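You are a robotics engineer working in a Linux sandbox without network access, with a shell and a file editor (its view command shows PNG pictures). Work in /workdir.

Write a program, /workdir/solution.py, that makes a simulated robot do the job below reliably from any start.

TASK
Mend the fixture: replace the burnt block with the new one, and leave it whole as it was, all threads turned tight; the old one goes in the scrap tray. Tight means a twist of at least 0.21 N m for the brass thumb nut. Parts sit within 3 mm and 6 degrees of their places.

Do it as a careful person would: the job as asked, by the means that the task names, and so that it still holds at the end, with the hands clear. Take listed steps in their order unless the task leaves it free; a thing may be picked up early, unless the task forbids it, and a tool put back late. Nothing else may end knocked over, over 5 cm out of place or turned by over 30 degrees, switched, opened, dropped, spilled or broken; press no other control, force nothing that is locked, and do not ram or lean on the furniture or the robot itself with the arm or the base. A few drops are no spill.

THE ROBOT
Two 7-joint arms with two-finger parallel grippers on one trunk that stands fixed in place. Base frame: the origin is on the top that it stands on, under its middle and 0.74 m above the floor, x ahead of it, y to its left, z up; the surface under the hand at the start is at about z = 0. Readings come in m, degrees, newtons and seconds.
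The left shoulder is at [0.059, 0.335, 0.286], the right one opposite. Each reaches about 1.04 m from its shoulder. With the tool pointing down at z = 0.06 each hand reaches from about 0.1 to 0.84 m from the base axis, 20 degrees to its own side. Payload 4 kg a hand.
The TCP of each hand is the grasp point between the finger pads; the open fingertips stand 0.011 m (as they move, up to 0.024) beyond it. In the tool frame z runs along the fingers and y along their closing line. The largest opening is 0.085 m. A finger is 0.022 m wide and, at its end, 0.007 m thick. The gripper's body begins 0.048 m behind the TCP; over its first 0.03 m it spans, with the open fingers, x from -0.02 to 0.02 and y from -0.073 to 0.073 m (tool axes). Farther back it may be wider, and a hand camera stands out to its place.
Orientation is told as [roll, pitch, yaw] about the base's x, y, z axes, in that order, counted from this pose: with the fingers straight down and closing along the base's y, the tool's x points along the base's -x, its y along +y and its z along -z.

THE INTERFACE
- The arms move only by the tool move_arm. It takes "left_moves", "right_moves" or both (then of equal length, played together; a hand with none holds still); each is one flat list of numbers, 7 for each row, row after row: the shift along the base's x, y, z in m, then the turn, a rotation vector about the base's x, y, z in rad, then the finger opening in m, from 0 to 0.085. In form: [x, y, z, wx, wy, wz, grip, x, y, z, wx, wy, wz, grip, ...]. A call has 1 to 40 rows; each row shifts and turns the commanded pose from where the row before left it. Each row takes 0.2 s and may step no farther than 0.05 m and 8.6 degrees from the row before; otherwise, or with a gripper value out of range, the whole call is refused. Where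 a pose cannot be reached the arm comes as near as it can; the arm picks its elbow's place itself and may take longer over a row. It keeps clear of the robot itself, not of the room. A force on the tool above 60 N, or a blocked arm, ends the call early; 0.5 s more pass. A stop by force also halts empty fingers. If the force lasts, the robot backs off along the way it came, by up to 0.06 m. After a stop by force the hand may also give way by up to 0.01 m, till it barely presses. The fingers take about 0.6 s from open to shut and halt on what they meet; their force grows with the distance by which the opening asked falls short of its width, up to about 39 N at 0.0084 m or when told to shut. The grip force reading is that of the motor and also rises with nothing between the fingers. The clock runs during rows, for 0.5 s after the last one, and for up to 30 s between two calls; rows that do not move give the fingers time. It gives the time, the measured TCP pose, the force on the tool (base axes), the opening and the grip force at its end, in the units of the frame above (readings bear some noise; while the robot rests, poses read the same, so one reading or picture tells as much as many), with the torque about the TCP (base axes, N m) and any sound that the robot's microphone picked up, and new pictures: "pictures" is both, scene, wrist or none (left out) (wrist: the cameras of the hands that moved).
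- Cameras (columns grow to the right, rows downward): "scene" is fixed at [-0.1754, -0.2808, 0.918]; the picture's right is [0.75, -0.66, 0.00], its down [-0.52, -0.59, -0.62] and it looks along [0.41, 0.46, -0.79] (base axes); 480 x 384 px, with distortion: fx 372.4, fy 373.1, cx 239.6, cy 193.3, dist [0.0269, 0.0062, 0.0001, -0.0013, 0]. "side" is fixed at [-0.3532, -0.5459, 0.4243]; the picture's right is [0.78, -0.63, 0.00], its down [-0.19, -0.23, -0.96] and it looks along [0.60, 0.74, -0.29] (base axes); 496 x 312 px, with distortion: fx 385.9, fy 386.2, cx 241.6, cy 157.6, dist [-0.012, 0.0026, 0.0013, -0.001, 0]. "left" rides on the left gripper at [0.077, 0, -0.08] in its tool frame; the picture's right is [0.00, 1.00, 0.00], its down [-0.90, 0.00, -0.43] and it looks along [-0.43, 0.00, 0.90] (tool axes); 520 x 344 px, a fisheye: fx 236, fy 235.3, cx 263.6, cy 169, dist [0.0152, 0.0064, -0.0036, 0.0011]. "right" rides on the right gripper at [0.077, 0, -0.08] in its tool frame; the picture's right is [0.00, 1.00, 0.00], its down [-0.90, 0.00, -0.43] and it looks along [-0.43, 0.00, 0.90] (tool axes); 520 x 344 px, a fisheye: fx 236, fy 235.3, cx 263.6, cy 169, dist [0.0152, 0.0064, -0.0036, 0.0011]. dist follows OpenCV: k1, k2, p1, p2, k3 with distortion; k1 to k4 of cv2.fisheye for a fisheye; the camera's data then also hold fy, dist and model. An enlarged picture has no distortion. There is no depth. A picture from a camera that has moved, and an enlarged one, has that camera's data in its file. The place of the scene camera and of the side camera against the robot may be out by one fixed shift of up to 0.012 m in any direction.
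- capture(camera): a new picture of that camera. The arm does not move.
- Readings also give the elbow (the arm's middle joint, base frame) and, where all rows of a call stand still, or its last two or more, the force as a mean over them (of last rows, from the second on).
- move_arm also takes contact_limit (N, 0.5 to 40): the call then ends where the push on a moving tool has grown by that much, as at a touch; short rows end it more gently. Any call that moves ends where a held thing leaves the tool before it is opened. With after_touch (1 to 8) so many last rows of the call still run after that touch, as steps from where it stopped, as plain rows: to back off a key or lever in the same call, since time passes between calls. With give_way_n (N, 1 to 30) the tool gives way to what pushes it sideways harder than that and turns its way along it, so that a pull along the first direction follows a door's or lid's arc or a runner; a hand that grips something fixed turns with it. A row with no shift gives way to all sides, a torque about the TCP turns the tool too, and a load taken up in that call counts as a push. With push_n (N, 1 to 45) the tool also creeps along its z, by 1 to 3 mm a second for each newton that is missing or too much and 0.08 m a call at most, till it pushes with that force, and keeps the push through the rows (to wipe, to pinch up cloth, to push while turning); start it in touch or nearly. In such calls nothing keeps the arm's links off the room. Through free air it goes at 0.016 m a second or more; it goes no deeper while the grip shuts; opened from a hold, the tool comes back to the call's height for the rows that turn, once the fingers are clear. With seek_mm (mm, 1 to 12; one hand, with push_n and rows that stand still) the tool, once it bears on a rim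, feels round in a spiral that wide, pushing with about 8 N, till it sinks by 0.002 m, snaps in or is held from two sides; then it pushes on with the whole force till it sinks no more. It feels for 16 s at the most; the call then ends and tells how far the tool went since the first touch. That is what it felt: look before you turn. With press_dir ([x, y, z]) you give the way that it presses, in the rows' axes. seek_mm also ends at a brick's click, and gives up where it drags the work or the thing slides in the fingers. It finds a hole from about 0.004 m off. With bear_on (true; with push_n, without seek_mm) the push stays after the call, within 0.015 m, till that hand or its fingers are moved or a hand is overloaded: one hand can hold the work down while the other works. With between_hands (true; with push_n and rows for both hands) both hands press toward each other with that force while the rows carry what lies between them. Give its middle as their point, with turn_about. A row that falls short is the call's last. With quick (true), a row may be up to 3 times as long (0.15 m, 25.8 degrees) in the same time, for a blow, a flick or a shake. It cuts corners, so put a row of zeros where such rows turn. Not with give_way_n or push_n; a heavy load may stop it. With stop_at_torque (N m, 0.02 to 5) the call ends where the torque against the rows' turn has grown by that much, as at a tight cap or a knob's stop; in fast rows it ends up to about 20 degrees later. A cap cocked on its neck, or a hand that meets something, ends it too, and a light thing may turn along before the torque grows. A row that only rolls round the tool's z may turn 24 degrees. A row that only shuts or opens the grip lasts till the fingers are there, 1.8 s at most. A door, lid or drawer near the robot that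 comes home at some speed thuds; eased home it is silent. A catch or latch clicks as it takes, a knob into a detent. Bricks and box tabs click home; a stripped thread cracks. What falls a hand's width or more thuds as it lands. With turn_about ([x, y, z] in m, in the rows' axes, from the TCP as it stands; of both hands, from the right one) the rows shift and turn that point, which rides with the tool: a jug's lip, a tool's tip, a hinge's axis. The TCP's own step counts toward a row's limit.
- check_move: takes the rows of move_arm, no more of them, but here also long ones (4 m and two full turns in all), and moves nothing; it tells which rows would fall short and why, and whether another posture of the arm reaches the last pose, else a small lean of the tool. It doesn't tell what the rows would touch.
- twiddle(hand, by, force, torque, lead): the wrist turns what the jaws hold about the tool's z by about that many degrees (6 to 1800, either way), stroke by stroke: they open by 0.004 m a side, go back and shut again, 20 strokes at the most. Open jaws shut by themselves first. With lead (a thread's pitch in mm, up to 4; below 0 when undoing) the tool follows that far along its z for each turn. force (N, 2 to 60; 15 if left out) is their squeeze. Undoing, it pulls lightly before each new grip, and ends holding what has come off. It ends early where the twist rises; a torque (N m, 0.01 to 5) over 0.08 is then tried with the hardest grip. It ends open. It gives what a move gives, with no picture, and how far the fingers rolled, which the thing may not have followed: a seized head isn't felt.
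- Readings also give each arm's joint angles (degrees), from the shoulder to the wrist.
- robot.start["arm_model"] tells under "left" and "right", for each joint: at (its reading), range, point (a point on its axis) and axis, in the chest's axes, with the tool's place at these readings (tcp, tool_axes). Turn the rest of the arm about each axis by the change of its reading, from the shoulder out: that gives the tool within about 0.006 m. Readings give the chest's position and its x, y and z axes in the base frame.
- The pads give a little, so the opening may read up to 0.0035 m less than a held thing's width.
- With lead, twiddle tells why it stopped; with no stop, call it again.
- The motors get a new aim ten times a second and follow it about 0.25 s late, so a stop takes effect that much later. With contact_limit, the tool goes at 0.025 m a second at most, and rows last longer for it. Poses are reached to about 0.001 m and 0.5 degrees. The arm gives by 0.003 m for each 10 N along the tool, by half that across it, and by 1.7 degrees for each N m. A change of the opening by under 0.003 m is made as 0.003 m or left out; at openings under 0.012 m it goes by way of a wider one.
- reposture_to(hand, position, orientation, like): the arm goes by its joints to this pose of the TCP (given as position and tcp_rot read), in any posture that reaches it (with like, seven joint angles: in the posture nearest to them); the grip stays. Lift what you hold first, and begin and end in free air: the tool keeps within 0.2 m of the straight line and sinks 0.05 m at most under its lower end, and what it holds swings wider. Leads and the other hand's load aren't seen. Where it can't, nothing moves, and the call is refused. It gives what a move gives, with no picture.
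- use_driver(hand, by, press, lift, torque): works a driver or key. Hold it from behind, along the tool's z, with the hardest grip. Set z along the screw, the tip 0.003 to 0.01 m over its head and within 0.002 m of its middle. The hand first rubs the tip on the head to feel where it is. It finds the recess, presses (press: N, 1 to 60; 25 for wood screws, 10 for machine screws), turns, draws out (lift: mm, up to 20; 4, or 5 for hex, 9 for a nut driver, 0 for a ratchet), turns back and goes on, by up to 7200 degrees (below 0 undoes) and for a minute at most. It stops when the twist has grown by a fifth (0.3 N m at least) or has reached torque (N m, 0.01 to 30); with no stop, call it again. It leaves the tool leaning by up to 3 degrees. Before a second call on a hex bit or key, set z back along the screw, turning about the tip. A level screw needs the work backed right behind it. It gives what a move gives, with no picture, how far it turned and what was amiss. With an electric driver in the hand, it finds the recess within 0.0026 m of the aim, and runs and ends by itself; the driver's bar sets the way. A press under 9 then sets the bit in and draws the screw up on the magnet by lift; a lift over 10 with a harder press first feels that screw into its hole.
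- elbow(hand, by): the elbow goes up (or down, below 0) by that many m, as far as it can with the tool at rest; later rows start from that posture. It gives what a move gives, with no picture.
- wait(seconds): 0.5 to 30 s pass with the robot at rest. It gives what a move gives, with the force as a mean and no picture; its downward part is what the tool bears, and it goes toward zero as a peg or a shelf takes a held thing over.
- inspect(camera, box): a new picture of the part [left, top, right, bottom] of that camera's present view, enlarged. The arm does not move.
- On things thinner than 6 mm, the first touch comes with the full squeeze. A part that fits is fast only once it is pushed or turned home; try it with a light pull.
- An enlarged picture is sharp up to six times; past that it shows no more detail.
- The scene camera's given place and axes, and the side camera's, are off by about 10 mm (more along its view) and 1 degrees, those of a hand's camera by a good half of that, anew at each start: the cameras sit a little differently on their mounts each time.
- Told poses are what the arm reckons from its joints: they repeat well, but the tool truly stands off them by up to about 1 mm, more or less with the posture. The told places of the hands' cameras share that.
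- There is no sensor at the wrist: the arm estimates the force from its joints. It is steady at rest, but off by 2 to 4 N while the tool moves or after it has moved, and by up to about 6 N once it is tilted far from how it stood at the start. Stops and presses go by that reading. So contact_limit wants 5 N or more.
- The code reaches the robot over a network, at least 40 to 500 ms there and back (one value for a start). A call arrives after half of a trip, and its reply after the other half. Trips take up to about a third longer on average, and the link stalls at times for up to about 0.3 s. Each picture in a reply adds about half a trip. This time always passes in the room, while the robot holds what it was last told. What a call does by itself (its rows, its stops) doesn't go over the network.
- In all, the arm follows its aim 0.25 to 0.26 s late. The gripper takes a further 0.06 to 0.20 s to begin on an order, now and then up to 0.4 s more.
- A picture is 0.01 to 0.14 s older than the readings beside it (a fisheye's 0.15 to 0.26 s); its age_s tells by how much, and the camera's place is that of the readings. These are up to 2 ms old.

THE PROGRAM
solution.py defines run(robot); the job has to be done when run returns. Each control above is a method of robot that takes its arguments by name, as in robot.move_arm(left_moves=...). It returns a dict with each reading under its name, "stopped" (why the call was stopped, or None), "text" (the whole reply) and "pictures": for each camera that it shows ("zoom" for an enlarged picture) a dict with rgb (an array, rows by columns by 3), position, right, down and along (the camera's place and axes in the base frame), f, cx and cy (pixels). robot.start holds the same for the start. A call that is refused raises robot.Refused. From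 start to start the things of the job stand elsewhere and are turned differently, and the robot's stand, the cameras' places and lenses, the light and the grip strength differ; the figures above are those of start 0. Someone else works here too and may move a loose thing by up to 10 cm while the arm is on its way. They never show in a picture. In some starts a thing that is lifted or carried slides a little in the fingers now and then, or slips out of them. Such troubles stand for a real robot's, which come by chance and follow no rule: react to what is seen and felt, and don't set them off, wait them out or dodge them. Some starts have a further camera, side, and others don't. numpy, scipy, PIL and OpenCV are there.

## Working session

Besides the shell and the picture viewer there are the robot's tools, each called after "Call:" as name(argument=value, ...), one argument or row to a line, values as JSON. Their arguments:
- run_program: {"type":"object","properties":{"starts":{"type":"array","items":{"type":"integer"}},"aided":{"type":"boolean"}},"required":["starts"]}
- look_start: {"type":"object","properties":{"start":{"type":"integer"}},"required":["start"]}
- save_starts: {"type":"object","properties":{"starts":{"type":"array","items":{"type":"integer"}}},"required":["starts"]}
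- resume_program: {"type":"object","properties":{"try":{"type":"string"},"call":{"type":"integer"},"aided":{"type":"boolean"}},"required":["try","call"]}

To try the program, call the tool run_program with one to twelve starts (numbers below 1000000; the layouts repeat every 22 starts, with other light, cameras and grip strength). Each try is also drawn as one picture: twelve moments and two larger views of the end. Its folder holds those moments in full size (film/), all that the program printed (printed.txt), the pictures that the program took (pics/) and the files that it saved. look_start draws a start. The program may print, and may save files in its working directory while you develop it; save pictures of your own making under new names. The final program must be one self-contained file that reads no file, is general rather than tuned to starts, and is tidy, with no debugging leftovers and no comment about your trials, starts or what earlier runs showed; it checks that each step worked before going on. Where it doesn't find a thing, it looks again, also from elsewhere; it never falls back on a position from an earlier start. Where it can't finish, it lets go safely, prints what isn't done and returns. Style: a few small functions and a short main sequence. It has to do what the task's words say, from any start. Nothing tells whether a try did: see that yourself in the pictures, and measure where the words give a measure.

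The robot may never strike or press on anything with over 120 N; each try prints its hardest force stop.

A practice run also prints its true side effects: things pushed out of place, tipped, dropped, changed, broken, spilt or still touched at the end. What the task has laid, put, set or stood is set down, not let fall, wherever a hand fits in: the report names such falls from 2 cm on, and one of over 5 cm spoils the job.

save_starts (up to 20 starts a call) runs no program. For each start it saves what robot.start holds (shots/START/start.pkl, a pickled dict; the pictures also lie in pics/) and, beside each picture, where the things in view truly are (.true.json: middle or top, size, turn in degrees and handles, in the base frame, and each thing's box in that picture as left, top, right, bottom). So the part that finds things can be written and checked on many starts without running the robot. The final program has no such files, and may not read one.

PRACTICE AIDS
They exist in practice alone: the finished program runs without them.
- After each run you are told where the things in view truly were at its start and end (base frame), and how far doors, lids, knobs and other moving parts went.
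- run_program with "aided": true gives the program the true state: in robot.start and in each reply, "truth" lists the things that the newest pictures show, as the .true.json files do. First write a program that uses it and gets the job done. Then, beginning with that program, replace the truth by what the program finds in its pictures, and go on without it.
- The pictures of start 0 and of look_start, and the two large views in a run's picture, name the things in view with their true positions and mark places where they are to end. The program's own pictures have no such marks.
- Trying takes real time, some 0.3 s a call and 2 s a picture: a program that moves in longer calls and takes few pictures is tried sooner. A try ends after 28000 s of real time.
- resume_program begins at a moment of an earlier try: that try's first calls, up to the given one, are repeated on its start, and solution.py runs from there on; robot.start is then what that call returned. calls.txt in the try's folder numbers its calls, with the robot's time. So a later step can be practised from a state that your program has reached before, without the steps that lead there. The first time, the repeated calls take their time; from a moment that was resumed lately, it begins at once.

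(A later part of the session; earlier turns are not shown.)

Call:
run_program(
  starts=[112,113,115,116,117,118,119,120,123,124,126,129],
  aided=true,
)

```text
start 112: the program ran to its end; ended at 1071 s after 513 calls; force stops 0; side effects: none; picture: runs/031_start112/film.png
truly, at the start (base frame, m): fixture base middle [0.151, 0.572, 0.071], turned -79.0 degrees; new block middle [0.293, 0.425, 0.015], turned 60.0 degrees; blue nest plate middle [0.151, 0.572, 0.083], turned -79.0 degrees; black spacer middle [0.137, 0.645, 0.1], turned -79.0 degrees; black spacer middle [0.166, 0.498, 0.1], turned -79.0 degrees; press bar middle [0.151, 0.572, 0.112], turned -79.0 degrees; brass thumb nut middle [0.137, 0.645, 0.133], turned -79.0 degrees; brass thumb nut middle [0.166, 0.498, 0.133], turned -79.0 degrees; burnt block middle [0.151, 0.572, 0.067], turned -79.0 degrees; scrap tray top [0.095, 0.174, 0.004], turned 96.0 degrees; bottom right small parts cabinet drawer middle [0.565, 0.154, 0.339], slid to 0.0 (shut 0.0, open 0.125); third right small parts cabinet drawer middle [0.565, 0.154, 0.412], slid to 0.0 (shut 0.0, open 0.125); second right small parts cabinet drawer middle [0.565, 0.154, 0.485], slid to 0.0 (shut 0.0, open 0.125); bottom third small parts cabinet drawer middle [0.565, 0.251, 0.339], slid to 0.0 (shut 0.0, open 0.125); third third small parts cabinet drawer middle [0.565, 0.251, 0.412], slid to 0.0 (shut 0.0, open 0.125); top right small parts cabinet drawer middle [0.565, 0.154, 0.558], slid to 0.0 (shut 0.0, open 0.125)
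truly, at the end (base frame, m): fixture base middle [0.151, 0.572, 0.071], turned -79.0 degrees; new block middle [0.151, 0.572, 0.067], turned 101.0 degrees; blue nest plate middle [0.151, 0.572, 0.083], turned -79.0 degrees; black spacer middle [0.137, 0.645, 0.1], turned -79.0 degrees; black spacer middle [0.166, 0.499, 0.1], turned -81.0 degrees; press bar middle [0.151, 0.572, 0.112], turned -79.0 degrees; brass thumb nut middle [0.137, 0.645, 0.14], turned -158.0 degrees; brass thumb nut middle [0.166, 0.498, 0.14], turned -149.0 degrees; burnt block middle [0.092, 0.176, 0.024], turned -114.0 degrees; scrap tray top [0.095, 0.174, 0.004], turned 96.0 degrees; top second small parts cabinet drawer middle [0.565, 0.348, 0.558], slid to 0.0 (shut 0.0, open 0.125); top third small parts cabinet drawer middle [0.565, 0.251, 0.558], slid to 0.0 (shut 0.0, open 0.125); top left small parts cabinet drawer middle [0.565, 0.445, 0.558], slid to 0.0 (shut 0.0, open 0.125); second second small parts cabinet drawer middle [0.565, 0.348, 0.485], slid to 0.0 (shut 0.0, open 0.125); second third small parts cabinet drawer middle [0.565, 0.251, 0.485], slid to 0.0 (shut 0.0, open 0.125); top right small parts cabinet drawer middle [0.565, 0.154, 0.558], slid to 0.0 (shut 0.0, open 0.125)
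truly, parts that move: bottom right small parts cabinet drawer slides from 0 (shut) to 125 (open) mm: 0 at the start, 0 to 0 on the way, 0 at the end; third right small parts cabinet drawer slides from 0 (shut) to 125 (open) mm: 0 at the start, 0 to 0 on the way, 0 at the end; second right small parts cabinet drawer slides from 0 (shut) to 125 (open) mm: 0 at the start, 0 to 0 on the way, 0 at the end; bottom third small parts cabinet drawer slides from 0 (shut) to 125 (open) mm: 0 at the start, 0 to 0 on the way, 0 at the end; third third small parts cabinet drawer slides from 0 (shut) to 125 (open) mm: 0 at the start, 0 to 0 on the way, 0 at the end; top right small parts cabinet drawer slides from 0 (shut) to 125 (open) mm: 0 at the start, 0 to 0 on the way, 0 at the end; second second small parts cabinet drawer slides from 0 (shut) to 125 (open) mm: 0 at the start, 0 to 0 on the way, 0 at the end; third second small parts cabinet drawer slides from 0 (shut) to 125 (open) mm: 0 at the start, 0 to 0 on the way, 0 at the end
t 1070.9 troubles 2 ['the arm was stopped on its way', 'the nest plate did not come away']

start 113: the program ran to its end; ended at 1840 s after 949 calls; force stops 0; side effects: none; picture: runs/031_start113/film.png
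truly, at the start (base frame, m): fixture base middle [0.186, 0.592, 0.071], turned -98.0 degrees; new block middle [0.068, 0.136, 0.015], turned -179.0 degrees; blue nest plate middle [0.186, 0.592, 0.083], turned -98.0 degrees; black spacer middle [0.197, 0.667, 0.1], turned -98.0 degrees; black spacer middle [0.175, 0.518, 0.1], turned -98.0 degrees; press bar middle [0.186, 0.592, 0.112], turned -98.0 degrees; brass thumb nut middle [0.197, 0.667, 0.133], turned -98.0 degrees; brass thumb nut middle [0.175, 0.518, 0.133], turned -98.0 degrees; burnt block middle [0.186, 0.592, 0.067], turned -98.0 degrees; scrap tray top [0.235, 0.19, 0.004], turned -90.0 degrees; bottom right small parts cabinet drawer middle [0.565, 0.154, 0.339], slid to 0.0 (shut 0.0, open 0.125); bottom third small parts cabinet drawer middle [0.565, 0.251, 0.339], slid to 0.0 (shut 0.0, open 0.125); second right small parts cabinet drawer middle [0.565, 0.154, 0.485], slid to 0.0 (shut 0.0, open 0.125); third third small parts cabinet drawer middle [0.565, 0.251, 0.412], slid to 0.0 (shut 0.0, open 0.125); second third small parts cabinet drawer middle [0.565, 0.251, 0.485], slid to 0.0 (shut 0.0, open 0.125); top right small parts cabinet drawer middle [0.565, 0.154, 0.558], slid to 0.0 (shut 0.0, open 0.125)
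truly, at the end (base frame, m): fixture base middle [0.186, 0.592, 0.071], turned -98.0 degrees; new block middle [0.135, 0.063, 0.015], turned 164.0 degrees; blue nest plate middle [0.311, -0.007, 0.006], turned -119.0 degrees; black spacer middle [0.205, 0.833, 0.015], turned -94.0 degrees; black spacer middle [0.257, 0.833, 0.015], turned -73.0 degrees; press bar middle [-0.005, 0.71, 0.013], turned -105.0 degrees; brass thumb nut middle [0.241, 0.78, 0.008], turned -175.0 degrees; brass thumb nut middle [0.083, 0.763, 0.008], turned -156.0 degrees; burnt block middle [0.186, 0.592, 0.067], turned -98.0 degrees; scrap tray top [0.235, 0.19, 0.004], turned -90.0 degrees; yellow flat plug middle [0.133, -0.068, 0.005], turned -90.0 degrees; yellow barrel plug middle [0.133, -0.108, 0.006], turned -90.0 degrees; scrap tray middle [0.235, 0.19, 0.015], turned -90.0 degrees; blue flat plug middle [0.133, -0.16, 0.005], turned -90.0 degrees; blue barrel plug middle [0.133, -0.2, 0.006], turned -90.0 degrees; bottom right small parts cabinet drawer middle [0.565, 0.154, 0.339], slid to 0.0 (shut 0.0, open 0.125)
truly, parts that move: bottom right small parts cabinet drawer slides from 0 (shut) to 125 (open) mm: 0 at the start, 0 to 0 on the way, 0 at the end; bottom third small parts cabinet drawer slides from 0 (shut) to 125 (open) mm: 0 at the start, 0 to 0 on the way, 0 at the end; second right small parts cabinet drawer slides from 0 (shut) to 125 (open) mm: 0 at the start, 0 to 0 on the way, 0 at the end; third third small parts cabinet drawer slides from 0 (shut) to 125 (open) mm: 0 at the start, 0 to 0 on the way, 0 at the end; second third small parts cabinet drawer slides from 0 (shut) to 125 (open) mm: 0 at the start, 0 to 0 on the way, 0 at the end; top right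 small parts cabinet drawer slides from 0 (shut) to 125 (open) mm: 0 at the start, 0 to 0 on the way, 0 at the end; second second small parts cabinet drawer slides from 0 (shut) to 125 (open) mm: 0 at the start, 0 to 0 on the way, 0 at the end; third second small parts cabinet drawer slides from 0 (shut) to 125 (open) mm: 0 at the start, 0 to 0 on the way, 0 at the end
The fixture is not mended: stop
t 1840.1 troubles 17 ['the arm was stopped on its way', 'the fingers missed the nest plat', 'the nest plate does not rest whe', 'the spacer did not come away', 'there is no way to move the nest']

start 115: the program ran to its end; ended at 1341 s after 695 calls; force stops 0; side effects: none; picture: runs/031_start115/film.png
truly, at the start (base frame, m): fixture base middle [0.243, 0.041, 0.071], turned -105.0 degrees; new block middle [0.022, -0.127, 0.015], turned 79.0 degrees; blue nest plate middle [0.243, 0.041, 0.083], turned -105.0 degrees; black spacer middle [0.262, 0.113, 0.1], turned -105.0 degrees; black spacer middle [0.223, -0.031, 0.1], turned -105.0 degrees; press bar middle [0.243, 0.041, 0.112], turned -105.0 degrees; brass thumb nut middle [0.262, 0.113, 0.133], turned -105.0 degrees; brass thumb nut middle [0.223, -0.031, 0.133], turned -105.0 degrees; burnt block middle [0.243, 0.041, 0.067], turned -105.0 degrees; scrap tray top [0.235, -0.21, 0.004], turned -90.0 degrees; bottom third small parts cabinet drawer middle [0.565, -0.148, 0.339], slid to 0.0 (shut 0.0, open 0.125); third third small parts cabinet drawer middle [0.565, -0.148, 0.412], slid to 0.0 (shut 0.0, open 0.125); bottom right small parts cabinet drawer middle [0.565, -0.245, 0.339], slid to 0.0 (shut 0.0, open 0.125); third right small parts cabinet drawer middle [0.565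, -0.245, 0.412], slid to 0.0 (shut 0.0, open 0.125); bottom second small parts cabinet drawer middle [0.565, -0.051, 0.339], slid to 0.0 (shut 0.0, open 0.125); third second small parts cabinet drawer middle [0.565, -0.051, 0.412], slid to 0.0 (shut 0.0, open 0.125)
truly, at the end (base frame, m): fixture base middle [0.243, 0.041, 0.071], turned -105.0 degrees; new block middle [0.242, 0.041, 0.067], turned -105.0 degrees; blue nest plate middle [0.242, 0.041, 0.083], turned -105.0 degrees; black spacer middle [0.262, 0.114, 0.1], turned -112.0 degrees; black spacer middle [0.223, -0.031, 0.1], turned -105.0 degrees; press bar middle [0.242, 0.041, 0.112], turned -105.0 degrees; brass thumb nut middle [0.262, 0.113, 0.14], turned 165.0 degrees; brass thumb nut middle [0.223, -0.031, 0.14], turned 172.0 degrees; burnt block middle [0.234, -0.18, 0.019], turned 180.0 degrees; scrap tray top [0.235, -0.21, 0.004], turned -90.0 degrees; top right small parts cabinet drawer middle [0.565, -0.245, 0.558], slid to 0.0 (shut 0.0, open 0.125); second right small parts cabinet drawer middle [0.565, -0.245, 0.485], slid to 0.0 (shut 0.0, open 0.125); top third small parts cabinet drawer middle [0.565, -0.148, 0.558], slid to 0.0 (shut 0.0, open 0.125); second third small parts cabinet drawer middle [0.565, -0.148, 0.485], slid to 0.0 (shut 0.0, open 0.125); third right small parts cabinet drawer middle [0.565, -0.245, 0.412], slid to 0.0 (shut 0.0, open 0.125); top second small parts cabinet drawer middle [0.565, -0.051, 0.558], slid to 0.0 (shut 0.0, open 0.125)
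truly, parts that move: bottom third small parts cabinet drawer slides from 0 (shut) to 125 (open) mm: 0 at the start, 0 to 0 on the way, 0 at the end; third third small parts cabinet drawer slides from 0 (shut) to 125 (open) mm: 0 at the start, 0 to 0 on the way, 0 at the end; bottom right small parts cabinet drawer slides from 0 (shut) to 125 (open) mm: 0 at the start, 0 to 0 on the way, 0 at the end; third right small parts cabinet drawer slides from 0 (shut) to 125 (open) mm: 0 at the start, 0 to 0 on the way, 0 at the end; bottom second small parts cabinet drawer slides from 0 (shut) to 125 (open) mm: 0 at the start, 0 to 0 on the way, 0 at the end; third second small parts cabinet drawer slides from 0 (shut) to 125 (open) mm: 0 at the start, 0 to 0 on the way, 0 at the end; second third small parts cabinet drawer slides from 0 (shut) to 125 (open) mm: 0 at the start, 0 to 0 on the way, 0 at the end; second second small parts cabinet drawer slides from 0 (shut) to 125 (open) mm: 0 at the start, 0 to 0 on the way, 0 at the end
t 1340.8 troubles 5 ['the arm was stopped on its way', 'the new block does not rest wher', 'the spacer did not come away']

start 116: the program ran to its end; ended at 2338 s after 1033 calls; force stops 0; side effects: none; picture: runs/031_start116/film.png
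truly, at the start (base frame, m): fixture base middle [0.187, 0.057, 0.071], turned -93.0 degrees; new block middle [-0.038, -0.107, 0.015], turned 103.0 degrees; blue nest plate middle [0.187, 0.057, 0.083], turned -93.0 degrees; black spacer middle [0.191, 0.131, 0.1], turned -93.0 degrees; black spacer middle [0.183, -0.018, 0.1], turned -93.0 degrees; press bar middle [0.187, 0.057, 0.112], turned -93.0 degrees; brass thumb nut middle [0.191, 0.131, 0.133], turned -93.0 degrees; brass thumb nut middle [0.183, -0.018, 0.133], turned -93.0 degrees; burnt block middle [0.187, 0.057, 0.067], turned -93.0 degrees; scrap tray top [0.146, -0.187, 0.004], turned -94.0 degrees; third second small parts cabinet drawer middle [0.515, -0.101, 0.412], slid to 0.0 (shut 0.0, open 0.125); bottom second small parts cabinet drawer middle [0.515, -0.101, 0.339], slid to 0.0 (shut 0.0, open 0.125); second second small parts cabinet drawer middle [0.515, -0.101, 0.485], slid to 0.0 (shut 0.0, open 0.125); third third small parts cabinet drawer middle [0.515, -0.198, 0.412], slid to 0.0 (shut 0.0, open 0.125); third left small parts cabinet drawer middle [0.515, -0.004, 0.412], slid to 0.0 (shut 0.0, open 0.125); bottom third small parts cabinet drawer middle [0.515, -0.198, 0.339], slid to 0.0 (shut 0.0, open 0.125)
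truly, at the end (base frame, m): fixture base middle [0.187, 0.057, 0.071], turned -93.0 degrees; new block middle [0.186, 0.056, 0.067], turned -93.0 degrees; blue nest plate middle [0.187, 0.056, 0.083], turned -93.0 degrees; black spacer middle [0.274, 0.176, 0.009], turned 59.0 degrees; black spacer middle [0.183, -0.019, 0.1], turned -4.0 degrees; press bar middle [0.222, 0.307, 0.013], turned -165.0 degrees; brass thumb nut middle [0.275, 0.219, 0.008], turned 156.0 degrees; brass thumb nut middle [0.206, 0.239, 0.008], turned -48.0 degrees; burnt block middle [0.148, -0.157, 0.019], turned 176.0 degrees; scrap tray top [0.146, -0.187, 0.004], turned -94.0 degrees; leaflet middle [0.427, 0.038, 0.133], turned -82.0 degrees; bottom left small parts cabinet drawer middle [0.515, -0.004, 0.339], slid to 0.0 (shut 0.0, open 0.125); third left small parts cabinet drawer middle [0.515, -0.004, 0.412], slid to 0.0 (shut 0.0, open 0.125); bottom second small parts cabinet drawer middle [0.515, -0.101, 0.339], slid to 0.0 (shut 0.0, open 0.125); second left small parts cabinet drawer middle [0.515, -0.004, 0.485], slid to 0.0 (shut 0.0, open 0.125); third second small parts cabinet drawer middle [0.515, -0.101, 0.412], slid to 0.0 (shut 0.0, open 0.125)
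truly, parts that move: third second small parts cabinet drawer slides from 0 (shut) to 125 (open) mm: 0 at the start, 0 to 0 on the way, 0 at the end; bottom second small parts cabinet drawer slides from 0 (shut) to 125 (open) mm: 0 at the start, 0 to 0 on the way, 0 at the end; second second small parts cabinet drawer slides from 0 (shut) to 125 (open) mm: 0 at the start, 0 to 0 on the way, 0 at the end; third third small parts cabinet drawer slides from 0 (shut) to 125 (open) mm: 0 at the start, 0 to 0 on the way, 0 at the end; third left small parts cabinet drawer slides from 0 (shut) to 125 (open) mm: 0 at the start, 0 to 0 on the way, 0 at the end; bottom third small parts cabinet drawer slides from 0 (shut) to 125 (open) mm: 0 at the start, 0 to 0 on the way, 0 at the end; second right small parts cabinet drawer slides from 0 (shut) to 125 (open) mm: 0 at the start, 0 to 0 on the way, 0 at the end; third right small parts cabinet drawer slides from 0 (shut) to 125 (open) mm: 0 at the start, 0 to 0 on the way, 0 at the end
DROP thumb nut undo [ 0.183  -0.0184  0.1789]
The fixture is not mended: stop
t 2337.7 troubles 23 ['the arm was stopped on its way', 'the burnt block is not to be see', 'the new block did not come away', 'the spacer is not to be seen', 'the thumb nut did not go down']

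start 117: the program ran to its end; ended at 1739 s after 806 calls; force stops 0; side effects: none; picture: runs/031_start117/film.png
truly, at the start (base frame, m): fixture base middle [0.255, 0.046, 0.071], turned -89.0 degrees; new block middle [-0.006, -0.158, 0.015], turned 99.0 degrees; blue nest plate middle [0.255, 0.046, 0.083], turned -89.0 degrees; black spacer middle [0.254, 0.121, 0.1], turned -89.0 degrees; black spacer middle [0.257, -0.029, 0.1], turned -89.0 degrees; press bar middle [0.255, 0.046, 0.112], turned -89.0 degrees; brass thumb nut middle [0.254, 0.121, 0.133], turned -89.0 degrees; brass thumb nut middle [0.257, -0.029, 0.133], turned -89.0 degrees; burnt block middle [0.255, 0.046, 0.067], turned -89.0 degrees; scrap tray top [0.235, -0.31, 0.004], turned -90.0 degrees; third second small parts cabinet drawer middle [0.565, -0.152, 0.412], slid to 0.0 (shut 0.0, open 0.125); third third small parts cabinet drawer middle [0.565, -0.249, 0.412], slid to 0.0 (shut 0.0, open 0.125); bottom second small parts cabinet drawer middle [0.565, -0.152, 0.339], slid to 0.0 (shut 0.0, open 0.125); bottom left small parts cabinet drawer middle [0.565, -0.055, 0.339], slid to 0.0 (shut 0.0, open 0.125); bottom third small parts cabinet drawer middle [0.565, -0.249, 0.339], slid to 0.0 (shut 0.0, open 0.125); second second small parts cabinet drawer middle [0.565, -0.152, 0.485], slid to 0.0 (shut 0.0, open 0.125)
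truly, at the end (base frame, m): fixture base middle [0.255, 0.046, 0.071], turned -89.0 degrees; new block middle [0.255, 0.047, 0.067], turned -89.0 degrees; blue nest plate middle [0.256, 0.046, 0.083], turned 92.0 degrees; black spacer middle [0.253, 0.122, 0.1], turned -69.0 degrees; black spacer middle [0.257, -0.029, 0.1], turned -87.0 degrees; press bar middle [0.255, 0.046, 0.112], turned -88.0 degrees; brass thumb nut middle [0.254, 0.121, 0.14], turned 158.0 degrees; brass thumb nut middle [0.257, -0.029, 0.14], turned -5.0 degrees; burnt block middle [0.234, -0.294, 0.019], turned -120.0 degrees; scrap tray top [0.235, -0.31, 0.004], turned -90.0 degrees; top right small parts cabinet drawer middle [0.565, -0.346, 0.558], slid to 0.0 (shut 0.0, open 0.125); top third small parts cabinet drawer middle [0.565, -0.249, 0.558], slid to 0.0 (shut 0.0, open 0.125); second right small parts cabinet drawer middle [0.565, -0.346, 0.485], slid to 0.0 (shut 0.0, open 0.125); second third small parts cabinet drawer middle [0.565, -0.249, 0.485], slid to 0.0 (shut 0.0, open 0.125); top second small parts cabinet drawer middle [0.565, -0.152, 0.558], slid to 0.0 (shut 0.0, open 0.125); second second small parts cabinet drawer middle [0.565, -0.152, 0.485], slid to 0.0 (shut 0.0, open 0.125)
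truly, parts that move: third second small parts cabinet drawer slides from 0 (shut) to 125 (open) mm: 0 at the start, 0 to 0 on the way, 0 at the end; third third small parts cabinet drawer slides from 0 (shut) to 125 (open) mm: 0 at the start, 0 to 0 on the way, 0 at the end; bottom second small parts cabinet drawer slides from 0 (shut) to 125 (open) mm: 0 at the start, 0 to 0 on the way, 0 at the end; bottom left small parts cabinet drawer slides from 0 (shut) to 125 (open) mm: 0 at the start, 0 to 0 on the way, 0 at the end; bottom third small parts cabinet drawer slides from 0 (shut) to 125 (open) mm: 0 at the start, 0 to 0 on the way, 0 at the end; second second small parts cabinet drawer slides from 0 (shut) to 125 (open) mm: 0 at the start, 0 to 0 on the way, 0 at the end; second third small parts cabinet drawer slides from 0 (shut) to 125 (open) mm: 0 at the start, 0 to 0 on the way, 0 at the end; second right small parts cabinet drawer slides from 0 (shut) to 125 (open) mm: 0 at the start, 0 to 0 on the way, 0 at the end
DROP new block put [ 0.0019 -0.1682  0.0993]
DROP thumb nut put [0.2707 0.2804 0.118 ]
t 1739.1 troubles 8 ['the arm was stopped on its way', 'the new block has been moved']

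start 118: the program ran to its end; ended at 1989 s after 985 calls; force stops 0; side effects: none; picture: runs/031_start118/film.png
truly, at the start (base frame, m): fixture base middle [0.234, -0.033, 0.071], turned -95.0 degrees; new block middle [-0.005, -0.223, 0.015], turned -71.0 degrees; blue nest plate middle [0.234, -0.033, 0.083], turned -95.0 degrees; black spacer middle [0.241, 0.042, 0.1], turned -95.0 degrees; black spacer middle [0.227, -0.108, 0.1], turned -95.0 degrees; press bar middle [0.234, -0.033, 0.112], turned -95.0 degrees; brass thumb nut middle [0.241, 0.042, 0.133], turned -95.0 degrees; brass thumb nut middle [0.227, -0.108, 0.133], turned -95.0 degrees; burnt block middle [0.234, -0.033, 0.067], turned -95.0 degrees; scrap tray top [0.235, -0.31, 0.004], turned -90.0 degrees; bottom right small parts cabinet drawer middle [0.565, -0.346, 0.339], slid to 0.0 (shut 0.0, open 0.125); third right small parts cabinet drawer middle [0.565, -0.346, 0.412], slid to 0.0 (shut 0.0, open 0.125); bottom left small parts cabinet drawer middle [0.565, -0.055, 0.339], slid to 0.0 (shut 0.0, open 0.125); bottom third small parts cabinet drawer middle [0.565, -0.249, 0.339], slid to 0.0 (shut 0.0, open 0.125); third left small parts cabinet drawer middle [0.565, -0.055, 0.412], slid to 0.0 (shut 0.0, open 0.125); third third small parts cabinet drawer middle [0.565, -0.249, 0.412], slid to 0.0 (shut 0.0, open 0.125)
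truly, at the end (base frame, m): fixture base middle [0.234, -0.033, 0.071], turned -95.0 degrees; new block middle [0.119, 0.062, 0.015], turned -135.0 degrees; blue nest plate middle [0.234, -0.033, 0.083], turned -95.0 degrees; black spacer middle [0.347, 0.037, 0.009], turned 94.0 degrees; black spacer middle [0.258, -0.182, 0.015], turned -72.0 degrees; press bar middle [0.309, 0.186, 0.013], turned -75.0 degrees; brass thumb nut middle [0.031, -0.148, 0.008], turned 129.0 degrees; brass thumb nut middle [0.187, -0.182, 0.008], turned 23.0 degrees; burnt block middle [0.234, -0.033, 0.067], turned -95.0 degrees; scrap tray top [0.235, -0.31, 0.004], turned -90.0 degrees; leaflet middle [0.462, 0.037, 0.133], turned -94.0 degrees; top right small parts cabinet drawer middle [0.565, -0.346, 0.558], slid to 0.0 (shut 0.0, open 0.125); top third small parts cabinet drawer middle [0.565, -0.249, 0.558], slid to 0.0 (shut 0.0, open 0.125); second right small parts cabinet drawer middle [0.565, -0.346, 0.485], slid to 0.0 (shut 0.0, open 0.125); bottom left small parts cabinet drawer middle [0.565, -0.055, 0.339], slid to 0.0 (shut 0.0, open 0.125); second third small parts cabinet drawer middle [0.565, -0.249, 0.485], slid to 0.0 (shut 0.0, open 0.125)
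truly, parts that move: bottom right small parts cabinet drawer slides from 0 (shut) to 125 (open) mm: 0 at the start, 0 to 0 on the way, 0 at the end; third right small parts cabinet drawer slides from 0 (shut) to 125 (open) mm: 0 at the start, 0 to 0 on the way, 0 at the end; bottom left small parts cabinet drawer slides from 0 (shut) to 125 (open) mm: 0 at the start, 0 to 0 on the way, 0 at the end; bottom third small parts cabinet drawer slides from 0 (shut) to 125 (open) mm: 0 at the start, 0 to 0 on the way, 0 at the end; third left small parts cabinet drawer slides from 0 (shut) to 125 (open) mm: 0 at the start, 0 to 0 on the way, 0 at the end; third third small parts cabinet drawer slides from 0 (shut) to 125 (open) mm: 0 at the start, 0 to 0 on the way, 0 at the end; second right small parts cabinet drawer slides from 0 (shut) to 125 (open) mm: 0 at the start, 0 to 0 on the way, 0 at the end; second third small parts cabinet drawer slides from 0 (shut) to 125 (open) mm: 0 at the start, 0 to 0 on the way, 0 at the end
The fixture is not mended: stop
t 1989.2 troubles 30 ['the arm was stopped on its way', 'the fingers missed the spacer', 'the new block has been moved', 'the spacer is not to be seen', 'there is no way to move the spac']

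start 119: the program ran to its end; ended at 1567 s after 764 calls; force stops 3, the hardest at 67 N; side effects: none; picture: runs/031_start119/film.png
truly, at the start (base frame, m): fixture base middle [0.151, 0.118, 0.071], turned -81.0 degrees; new block middle [0.108, -0.189, 0.015], turned -65.0 degrees; blue nest plate middle [0.151, 0.118, 0.083], turned -81.0 degrees; black spacer middle [0.139, 0.192, 0.1], turned -81.0 degrees; black spacer middle [0.162, 0.043, 0.1], turned -81.0 degrees; press bar middle [0.151, 0.118, 0.112], turned -81.0 degrees; brass thumb nut middle [0.139, 0.192, 0.133], turned -81.0 degrees; brass thumb nut middle [0.162, 0.043, 0.133], turned -81.0 degrees; burnt block middle [0.151, 0.118, 0.067], turned -81.0 degrees; scrap tray top [0.235, -0.26, 0.004], turned -90.0 degrees; bottom left small parts cabinet drawer middle [0.565, -0.004, 0.339], slid to 0.0 (shut 0.0, open 0.125); third left small parts cabinet drawer middle [0.565, -0.004, 0.412], slid to 0.0 (shut 0.0, open 0.125); bottom second small parts cabinet drawer middle [0.565, -0.101, 0.339], slid to 0.0 (shut 0.0, open 0.125); third second small parts cabinet drawer middle [0.565, -0.101, 0.412], slid to 0.0 (shut 0.0, open 0.125); second left small parts cabinet drawer middle [0.565, -0.004, 0.485], slid to 0.0 (shut 0.0, open 0.125); second second small parts cabinet drawer middle [0.565, -0.101, 0.485], slid to 0.0 (shut 0.0, open 0.125)
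truly, at the end (base frame, m): fixture base middle [0.151, 0.118, 0.071], turned -81.0 degrees; new block middle [0.171, 0.411, 0.015], turned 31.0 degrees; blue nest plate middle [0.31, -0.497, 0.006], turned 165.0 degrees; black spacer middle [0.258, 0.202, 0.015], turned 0.0 degrees; black spacer middle [0.257, 0.115, 0.015], turned -81.0 degrees; press bar middle [0.204, 0.342, 0.013], turned -135.0 degrees; brass thumb nut middle [0.222, 0.272, 0.008], turned 111.0 degrees; brass thumb nut middle [0.29, -0.125, 0.008], turned 46.0 degrees; burnt block middle [0.235, -0.243, 0.019], turned 90.0 degrees; scrap tray top [0.235, -0.26, 0.004], turned -90.0 degrees; top right small parts cabinet drawer middle [0.565, -0.295, 0.558], slid to 0.0 (shut 0.0, open 0.125); top third small parts cabinet drawer middle [0.565, -0.198, 0.558], slid to 0.0 (shut 0.0, open 0.125); second right small parts cabinet drawer middle [0.565, -0.295, 0.485], slid to 0.0 (shut 0.0, open 0.125); second third small parts cabinet drawer middle [0.565, -0.198, 0.485], slid to 0.0 (shut 0.0, open 0.125); top second small parts cabinet drawer middle [0.565, -0.101, 0.558], slid to 0.0 (shut 0.0, open 0.125); third right small parts cabinet drawer middle [0.565, -0.295, 0.412], slid to 0.0 (shut 0.0, open 0.125)
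truly, parts that move: bottom left small parts cabinet drawer slides from 0 (shut) to 125 (open) mm: 0 at the start, 0 to 0 on the way, 0 at the end; third left small parts cabinet drawer slides from 0 (shut) to 125 (open) mm: 0 at the start, 0 to 0 on the way, 0 at the end; bottom second small parts cabinet drawer slides from 0 (shut) to 125 (open) mm: 0 at the start, 0 to 0 on the way, 0 at the end; third second small parts cabinet drawer slides from 0 (shut) to 125 (open) mm: 0 at the start, 0 to 0 on the way, 0 at the end; second left small parts cabinet drawer slides from 0 (shut) to 125 (open) mm: 0 at the start, 0 to 0 on the way, 0 at the end; second second small parts cabinet drawer slides from 0 (shut) to 125 (open) mm: 0 at the start, 0 to 0 on the way, 0 at the end; second right small parts cabinet drawer slides from 0 (shut) to 125 (open) mm: 0 at the start, 0 to 0 on the way, 0 at the end; third right small parts cabinet drawer slides from 0 (shut) to 125 (open) mm: 0 at the start, 0 to 0 on the way, 0 at the end
DROP new block put [ 0.1186 -0.1277  0.1022]
The fixture is not mended: stop
t 1567.0 troubles 17 ['the arm was stopped on its way', 'the new block does not rest wher', 'the new block is not to be seen']

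start 120: the program ran to its end; ended at 1868 s after 975 calls; force stops 0; side effects: none; picture: runs/031_start120/film.png
truly, at the start (base frame, m): fixture base middle [0.202, -0.086, 0.071], turned 107.0 degrees; new block middle [-0.012, -0.132, 0.015], turned 168.0 degrees; blue nest plate middle [0.202, -0.086, 0.083], turned 107.0 degrees; black spacer middle [0.225, -0.158, 0.1], turned 107.0 degrees; black spacer middle [0.18, -0.014, 0.1], turned 107.0 degrees; press bar middle [0.202, -0.086, 0.112], turned 107.0 degrees; brass thumb nut middle [0.225, -0.158, 0.133], turned 107.0 degrees; brass thumb nut middle [0.18, -0.014, 0.133], turned 107.0 degrees; burnt block middle [0.202, -0.086, 0.067], turned 107.0 degrees; scrap tray top [0.015, 0.16, 0.004], turned 90.0 degrees
truly, at the end (base frame, m): fixture base middle [0.203, -0.086, 0.071], turned 107.0 degrees; new block middle [0.203, -0.086, 0.067], turned 108.0 degrees; blue nest plate middle [0.202, -0.086, 0.083], turned -73.0 degrees; black spacer middle [0.225, -0.157, 0.1], turned 65.0 degrees; black spacer middle [0.18, -0.014, 0.1], turned -141.0 degrees; press bar middle [0.202, -0.086, 0.112], turned -73.0 degrees; brass thumb nut middle [0.225, -0.158, 0.14], turned 70.0 degrees; brass thumb nut middle [0.18, -0.014, 0.14], turned 85.0 degrees; burnt block middle [0.016, 0.144, 0.019], turned 0.0 degrees; scrap tray top [0.015, 0.16, 0.004], turned 90.0 degrees
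truly, parts that move: bottom left small parts cabinet drawer slides from 0 (shut) to 125 (open) mm: 0 at the start, 0 to 0 on the way, 0 at the end; bottom second small parts cabinet drawer slides from 0 (shut) to 125 (open) mm: 0 at the start, 0 to 0 on the way, 0 at the end; third left small parts cabinet drawer slides from 0 (shut) to 125 (open) mm: 0 at the start, 0 to 0 on the way, 0 at the end; third second small parts cabinet drawer slides from 0 (shut) to 125 (open) mm: 0 at the start, 0 to 0 on the way, 0 at the end; bottom third small parts cabinet drawer slides from 0 (shut) to 125 (open) mm: 0 at the start, 0 to 0 on the way, 0 at the end; bottom right small parts cabinet drawer slides from 0 (shut) to 125 (open) mm: 0 at the start, 0 to 0 on the way, 0 at the end; third third small parts cabinet drawer slides from 0 (shut) to 125 (open) mm: 0 at the start, 0 to 0 on the way, 0 at the end; third right small parts cabinet drawer slides from 0 (shut) to 125 (open) mm: 0 at the start, 0 to 0 on the way, 0 at the end
DROP thumb nut pick [0.1557 0.0444 0.0511]
t 1867.7 troubles 11 ['the arm was stopped on its way', 'the burnt block does not rest wh', 'the fingers met something', 'the fingers missed the nest plat', 'the nest plate did not go down']

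start 123: the program ran to its end; ended at 1870 s after 878 calls; force stops 0; side effects: none; picture: runs/031_start123/film.png
truly, at the start (base frame, m): fixture base middle [0.219, 0.119, 0.071], turned -80.0 degrees; new block middle [0.104, -0.185, 0.015], turned -103.0 degrees; blue nest plate middle [0.219, 0.119, 0.083], turned -80.0 degrees; black spacer middle [0.205, 0.192, 0.1], turned -80.0 degrees; black spacer middle [0.232, 0.045, 0.1], turned -80.0 degrees; press bar middle [0.219, 0.119, 0.112], turned -80.0 degrees; brass thumb nut middle [0.205, 0.192, 0.133], turned -80.0 degrees; brass thumb nut middle [0.232, 0.045, 0.133], turned -80.0 degrees; burnt block middle [0.219, 0.119, 0.067], turned -80.0 degrees; scrap tray top [0.235, -0.21, 0.004], turned -90.0 degrees; third second small parts cabinet drawer middle [0.565, -0.052, 0.412], slid to 0.0 (shut 0.0, open 0.125); bottom second small parts cabinet drawer middle [0.565, -0.052, 0.339], slid to 0.0 (shut 0.0, open 0.125); third left small parts cabinet drawer middle [0.565, 0.045, 0.412], slid to 0.0 (shut 0.0, open 0.125); bottom left small parts cabinet drawer middle [0.565, 0.045, 0.339], slid to 0.0 (shut 0.0, open 0.125); second second small parts cabinet drawer middle [0.565, -0.052, 0.485], slid to 0.0 (shut 0.0, open 0.125); third third small parts cabinet drawer middle [0.565, -0.149, 0.412], slid to 0.0 (shut 0.0, open 0.125)
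truly, at the end (base frame, m): fixture base middle [0.219, 0.118, 0.071], turned -80.0 degrees; new block middle [0.219, 0.119, 0.067], turned 100.0 degrees; blue nest plate middle [0.218, 0.119, 0.083], turned -80.0 degrees; black spacer middle [0.205, 0.192, 0.1], turned -102.0 degrees; black spacer middle [0.232, 0.044, 0.1], turned 101.0 degrees; press bar middle [0.219, 0.118, 0.112], turned -80.0 degrees; brass thumb nut middle [0.205, 0.192, 0.14], turned 74.0 degrees; brass thumb nut middle [0.232, 0.045, 0.14], turned -79.0 degrees; burnt block middle [0.235, -0.194, 0.019], turned 120.0 degrees; scrap tray top [0.235, -0.21, 0.004], turned -90.0 degrees; top right small parts cabinet drawer middle [0.565, -0.246, 0.558], slid to 0.0 (shut 0.0, open 0.125); second right small parts cabinet drawer middle [0.565, -0.246, 0.485], slid to 0.0 (shut 0.0, open 0.125); top third small parts cabinet drawer middle [0.565, -0.149, 0.558], slid to 0.0 (shut 0.0, open 0.125); second third small parts cabinet drawer middle [0.565, -0.149, 0.485], slid to 0.0 (shut 0.0, open 0.125); third right small parts cabinet drawer middle [0.565, -0.246, 0.412], slid to 0.0 (shut 0.0, open 0.125); top second small parts cabinet drawer middle [0.565, -0.052, 0.558], slid to 0.0 (shut 0.0, open 0.125)
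truly, parts that move: third second small parts cabinet drawer slides from 0 (shut) to 125 (open) mm: 0 at the start, 0 to 0 on the way, 0 at the end; bottom second small parts cabinet drawer slides from 0 (shut) to 125 (open) mm: 0 at the start, 0 to 0 on the way, 0 at the end; third left small parts cabinet drawer slides from 0 (shut) to 125 (open) mm: 0 at the start, 0 to 0 on the way, 0 at the end; bottom left small parts cabinet drawer slides from 0 (shut) to 125 (open) mm: 0 at the start, 0 to 0 on the way, 0 at the end; second second small parts cabinet drawer slides from 0 (shut) to 125 (open) mm: 0 at the start, 0 to 0 on the way, 0 at the end; third third small parts cabinet drawer slides from 0 (shut) to 125 (open) mm: 0 at the start, 0 to 0 on the way, 0 at the end; second right small parts cabinet drawer slides from 0 (shut) to 125 (open) mm: 0 at the start, 0 to 0 on the way, 0 at the end; third right small parts cabinet drawer slides from 0 (shut) to 125 (open) mm: 0 at the start, 0 to 0 on the way, 0 at the end
DROP thumb nut put [0.2128 0.0183 0.1938]
t 1870.0 troubles 11 ['the arm was stopped on its way', 'the burnt block does not rest wh', 'the burnt block is not to be see', 'the nest plate did not go down', 'the thumb nut did not come away']

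start 124: the program ran to its end; ended at 3115 s after 1754 calls; force stops 0; side effects: none; picture: runs/031_start124/film.png
truly, at the start (base frame, m): fixture base middle [0.252, 0.059, 0.071], turned -77.0 degrees; new block middle [0.059, -0.139, 0.015], turned 133.0 degrees; blue nest plate middle [0.252, 0.059, 0.083], turned -77.0 degrees; black spacer middle [0.234, 0.132, 0.1], turned -77.0 degrees; black spacer middle [0.269, -0.014, 0.1], turned -77.0 degrees; press bar middle [0.252, 0.059, 0.112], turned -77.0 degrees; brass thumb nut middle [0.234, 0.132, 0.133], turned -77.0 degrees; brass thumb nut middle [0.269, -0.014, 0.133], turned -77.0 degrees; burnt block middle [0.252, 0.059, 0.067], turned -77.0 degrees; scrap tray top [0.235, -0.31, 0.004], turned -90.0 degrees; bottom third small parts cabinet drawer middle [0.565, -0.248, 0.339], slid to 0.0 (shut 0.0, open 0.125); third third small parts cabinet drawer middle [0.565, -0.248, 0.412], slid to 0.0 (shut 0.0, open 0.125); bottom second small parts cabinet drawer middle [0.565, -0.151, 0.339], slid to 0.0 (shut 0.0, open 0.125); third second small parts cabinet drawer middle [0.565, -0.151, 0.412], slid to 0.0 (shut 0.0, open 0.125); second third small parts cabinet drawer middle [0.565, -0.248, 0.485], slid to 0.0 (shut 0.0, open 0.125); bottom right small parts cabinet drawer middle [0.565, -0.346, 0.339], slid to 0.0 (shut 0.0, open 0.125)
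truly, at the end (base frame, m): fixture base middle [0.252, 0.059, 0.071], turned -77.0 degrees; new block middle [0.252, 0.059, 0.067], turned 103.0 degrees; blue nest plate middle [0.252, 0.059, 0.079], turned -77.0 degrees; black spacer middle [0.235, 0.132, 0.1], turned 29.0 degrees; black spacer middle [0.269, -0.014, 0.1], turned -62.0 degrees; press bar middle [0.252, 0.058, 0.112], turned -76.0 degrees; brass thumb nut middle [0.234, 0.132, 0.14], turned -168.0 degrees; brass thumb nut middle [0.269, -0.014, 0.14], turned -166.0 degrees; burnt block middle [0.235, -0.313, 0.019], turned 121.0 degrees; scrap tray top [0.235, -0.31, 0.004], turned -90.0 degrees; top right small parts cabinet drawer middle [0.565, -0.346, 0.558], slid to 0.0 (shut 0.0, open 0.125); top third small parts cabinet drawer middle [0.565, -0.248, 0.558], slid to 0.0 (shut 0.0, open 0.125); second right small parts cabinet drawer middle [0.565, -0.346, 0.485], slid to 0.0 (shut 0.0, open 0.125); second third small parts cabinet drawer middle [0.565, -0.248, 0.485], slid to 0.0 (shut 0.0, open 0.125); top second small parts cabinet drawer middle [0.565, -0.151, 0.558], slid to 0.0 (shut 0.0, open 0.125); second second small parts cabinet drawer middle [0.565, -0.151, 0.485], slid to 0.0 (shut 0.0, open 0.125)
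truly, parts that move: bottom third small parts cabinet drawer slides from 0 (shut) to 125 (open) mm: 0 at the start, 0 to 0 on the way, 0 at the end; third third small parts cabinet drawer slides from 0 (shut) to 125 (open) mm: 0 at the start, 0 to 0 on the way, 0 at the end; bottom second small parts cabinet drawer slides from 0 (shut) to 125 (open) mm: 0 at the start, 0 to 0 on the way, 0 at the end; third second small parts cabinet drawer slides from 0 (shut) to 125 (open) mm: 0 at the start, 0 to 0 on the way, 0 at the end; second third small parts cabinet drawer slides from 0 (shut) to 125 (open) mm: 0 at the start, 0 to 0 on the way, 0 at the end; bottom right small parts cabinet drawer slides from 0 (shut) to 125 (open) mm: 0 at the start, 0 to 0 on the way, 0 at the end; second right small parts cabinet drawer slides from 0 (shut) to 125 (open) mm: 0 at the start, 0 to 0 on the way, 0 at the end; third right small parts cabinet drawer slides from 0 (shut) to 125 (open) mm: 0 at the start, 0 to 0 on the way, 0 at the end
DROP nest plate pick [ 0.2145 -0.0077  0.0826]
DROP nest plate pick [0.1159 0.0462 0.0508]
DROP nest plate pick [0.1324 0.0764 0.0332]
t 3115.1 troubles 34 ['the arm was stopped on its way', 'the burnt block does not rest wh', 'the burnt block is not to be see', 'the fingers met something', 'the fingers missed the nest plat']

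start 126: the program ran to its end; ended at 1679 s after 871 calls; force stops 0; side effects: none; picture: runs/031_start126/film.png
truly, at the start (base frame, m): fixture base middle [0.156, 0.146, 0.071], turned -96.0 degrees; new block middle [0.01, -0.199, 0.015], turned -84.0 degrees; blue nest plate middle [0.156, 0.146, 0.083], turned -96.0 degrees; black spacer middle [0.165, 0.22, 0.1], turned -96.0 degrees; black spacer middle [0.148, 0.071, 0.1], turned -96.0 degrees; press bar middle [0.156, 0.146, 0.112], turned -96.0 degrees; brass thumb nut middle [0.165, 0.22, 0.133], turned -96.0 degrees; brass thumb nut middle [0.148, 0.071, 0.133], turned -96.0 degrees; burnt block middle [0.156, 0.146, 0.067], turned -96.0 degrees; scrap tray top [0.277, -0.117, 0.004], turned -94.0 degrees; bottom left small parts cabinet drawer middle [0.565, -0.055, 0.339], slid to 0.0 (shut 0.0, open 0.125); third left small parts cabinet drawer middle [0.565, -0.055, 0.412], slid to 0.0 (shut 0.0, open 0.125); leaflet middle [0.497, 0.03, 0.133], turned -93.0 degrees; bottom second small parts cabinet drawer middle [0.565, -0.152, 0.339], slid to 0.0 (shut 0.0, open 0.125); third second small parts cabinet drawer middle [0.565, -0.152, 0.412], slid to 0.0 (shut 0.0, open 0.125); second left small parts cabinet drawer middle [0.565, -0.055, 0.485], slid to 0.0 (shut 0.0, open 0.125)
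truly, at the end (base frame, m): fixture base middle [0.156, 0.146, 0.071], turned -96.0 degrees; new block middle [0.156, 0.146, 0.067], turned -96.0 degrees; blue nest plate middle [0.155, 0.146, 0.083], turned -96.0 degrees; black spacer middle [0.165, 0.221, 0.1], turned -179.0 degrees; black spacer middle [0.147, 0.071, 0.1], turned -72.0 degrees; press bar middle [0.156, 0.146, 0.112], turned -96.0 degrees; brass thumb nut middle [0.164, 0.22, 0.14], turned -165.0 degrees; brass thumb nut middle [0.148, 0.071, 0.14], turned 169.0 degrees; burnt block middle [0.277, -0.102, 0.019], turned -94.0 degrees; scrap tray top [0.277, -0.117, 0.004], turned -94.0 degrees; top right small parts cabinet drawer middle [0.565, -0.346, 0.558], slid to 0.0 (shut 0.0, open 0.125); top third small parts cabinet drawer middle [0.565, -0.249, 0.558], slid to 0.0 (shut 0.0, open 0.125); second right small parts cabinet drawer middle [0.565, -0.346, 0.485], slid to 0.0 (shut 0.0, open 0.125); second third small parts cabinet drawer middle [0.565, -0.249, 0.485], slid to 0.0 (shut 0.0, open 0.125); top second small parts cabinet drawer middle [0.565, -0.152, 0.558], slid to 0.0 (shut 0.0, open 0.125); second second small parts cabinet drawer middle [0.565, -0.152, 0.485], slid to 0.0 (shut 0.0, open 0.125)
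truly, parts that move: bottom left small parts cabinet drawer slides from 0 (shut) to 125 (open) mm: 0 at the start, 0 to 0 on the way, 0 at the end; third left small parts cabinet drawer slides from 0 (shut) to 125 (open) mm: 0 at the start, 0 to 0 on the way, 0 at the end; bottom second small parts cabinet drawer slides from 0 (shut) to 125 (open) mm: 0 at the start, 0 to 0 on the way, 0 at the end; third second small parts cabinet drawer slides from 0 (shut) to 125 (open) mm: 0 at the start, 0 to 0 on the way, 0 at the end; second left small parts cabinet drawer slides from 0 (shut) to 125 (open) mm: 0 at the start, 0 to 0 on the way, 0 at the end; second right small parts cabinet drawer slides from 0 (shut) to 125 (open) mm: 0 at the start, 0 to 0 on the way, 0 at the end; third right small parts cabinet drawer slides from 0 (shut) to 125 (open) mm: 0 at the start, 0 to 0 on the way, 0 at the end; second third small parts cabinet drawer slides from 0 (shut) to 125 (open) mm: 0 at the start, 0 to 0 on the way, 0 at the end
t 1678.8 troubles 9 ['the arm was stopped on its way', 'the burnt block does not rest wh', 'the burnt block is not to be see', 'the nest plate did not come away', 'the spacer is not to be seen']

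start 129: the program ran to its end; ended at 1402 s after 755 calls; force stops 0; side effects: none; picture: runs/031_start129/film.png
truly, at the start (base frame, m): fixture base middle [0.167, 0.029, 0.071], turned -119.0 degrees; new block middle [0.08, -0.208, 0.015], turned -110.0 degrees; blue nest plate middle [0.167, 0.029, 0.083], turned -119.0 degrees; black spacer middle [0.204, 0.095, 0.1], turned -119.0 degrees; black spacer middle [0.131, -0.037, 0.1], turned -119.0 degrees; press bar middle [0.167, 0.029, 0.112], turned -119.0 degrees; brass thumb nut middle [0.204, 0.095, 0.133], turned -119.0 degrees; brass thumb nut middle [0.131, -0.037, 0.133], turned -119.0 degrees; burnt block middle [0.167, 0.029, 0.067], turned -119.0 degrees; scrap tray top [0.235, -0.21, 0.004], turned -90.0 degrees; third third small parts cabinet drawer middle [0.565, -0.148, 0.412], slid to 0.0 (shut 0.0, open 0.125); bottom third small parts cabinet drawer middle [0.565, -0.148, 0.339], slid to 0.0 (shut 0.0, open 0.125); second third small parts cabinet drawer middle [0.565, -0.148, 0.485], slid to 0.0 (shut 0.0, open 0.125); third left small parts cabinet drawer middle [0.565, 0.046, 0.412], slid to 0.0 (shut 0.0, open 0.125); bottom left small parts cabinet drawer middle [0.565, 0.046, 0.339], slid to 0.0 (shut 0.0, open 0.125); third right small parts cabinet drawer middle [0.565, -0.245, 0.412], slid to 0.0 (shut 0.0, open 0.125)
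truly, at the end (base frame, m): fixture base middle [0.168, 0.029, 0.071], turned -119.0 degrees; new block middle [0.168, 0.029, 0.067], turned 61.0 degrees; blue nest plate middle [0.167, 0.029, 0.083], turned -119.0 degrees; black spacer middle [0.203, 0.095, 0.1], turned 127.0 degrees; black spacer middle [0.132, -0.037, 0.1], turned -117.0 degrees; press bar middle [0.167, 0.029, 0.112], turned -119.0 degrees; brass thumb nut middle [0.204, 0.095, 0.14], turned -8.0 degrees; brass thumb nut middle [0.131, -0.037, 0.14], turned 40.0 degrees; burnt block middle [0.251, -0.196, 0.019], turned -90.0 degrees; scrap tray top [0.235, -0.21, 0.004], turned -90.0 degrees; top right small parts cabinet drawer middle [0.565, -0.245, 0.558], slid to 0.0 (shut 0.0, open 0.125); second right small parts cabinet drawer middle [0.565, -0.245, 0.485], slid to 0.0 (shut 0.0, open 0.125); top third small parts cabinet drawer middle [0.565, -0.148, 0.558], slid to 0.0 (shut 0.0, open 0.125); second third small parts cabinet drawer middle [0.565, -0.148, 0.485], slid to 0.0 (shut 0.0, open 0.125); third right small parts cabinet drawer middle [0.565, -0.245, 0.412], slid to 0.0 (shut 0.0, open 0.125); top second small parts cabinet drawer middle [0.565, -0.051, 0.558], slid to 0.0 (shut 0.0, open 0.125)
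truly, parts that move: third third small parts cabinet drawer slides from 0 (shut) to 125 (open) mm: 0 at the start, 0 to 0 on the way, 0 at the end; bottom third small parts cabinet drawer slides from 0 (shut) to 125 (open) mm: 0 at the start, 0 to 0 on the way, 0 at the end; second third small parts cabinet drawer slides from 0 (shut) to 125 (open) mm: 0 at the start, 0 to 0 on the way, 0 at the end; third left small parts cabinet drawer slides from 0 (shut) to 125 (open) mm: 0 at the start, 0 to 0 on the way, 0 at the end; bottom left small parts cabinet drawer slides from 0 (shut) to 125 (open) mm: 0 at the start, 0 to 0 on the way, 0 at the end; third right small parts cabinet drawer slides from 0 (shut) to 125 (open) mm: 0 at the start, 0 to 0 on the way, 0 at the end; third second small parts cabinet drawer slides from 0 (shut) to 125 (open) mm: 0 at the start, 0 to 0 on the way, 0 at the end; bottom right small parts cabinet drawer slides from 0 (shut) to 125 (open) mm: 0 at the start, 0 to 0 on the way, 0 at the end
t 1402.3 troubles 7 ['the arm was stopped on its way', 'the nest plate did not come away', 'the new block is not to be seen', 'the new block is not where it wa']
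```

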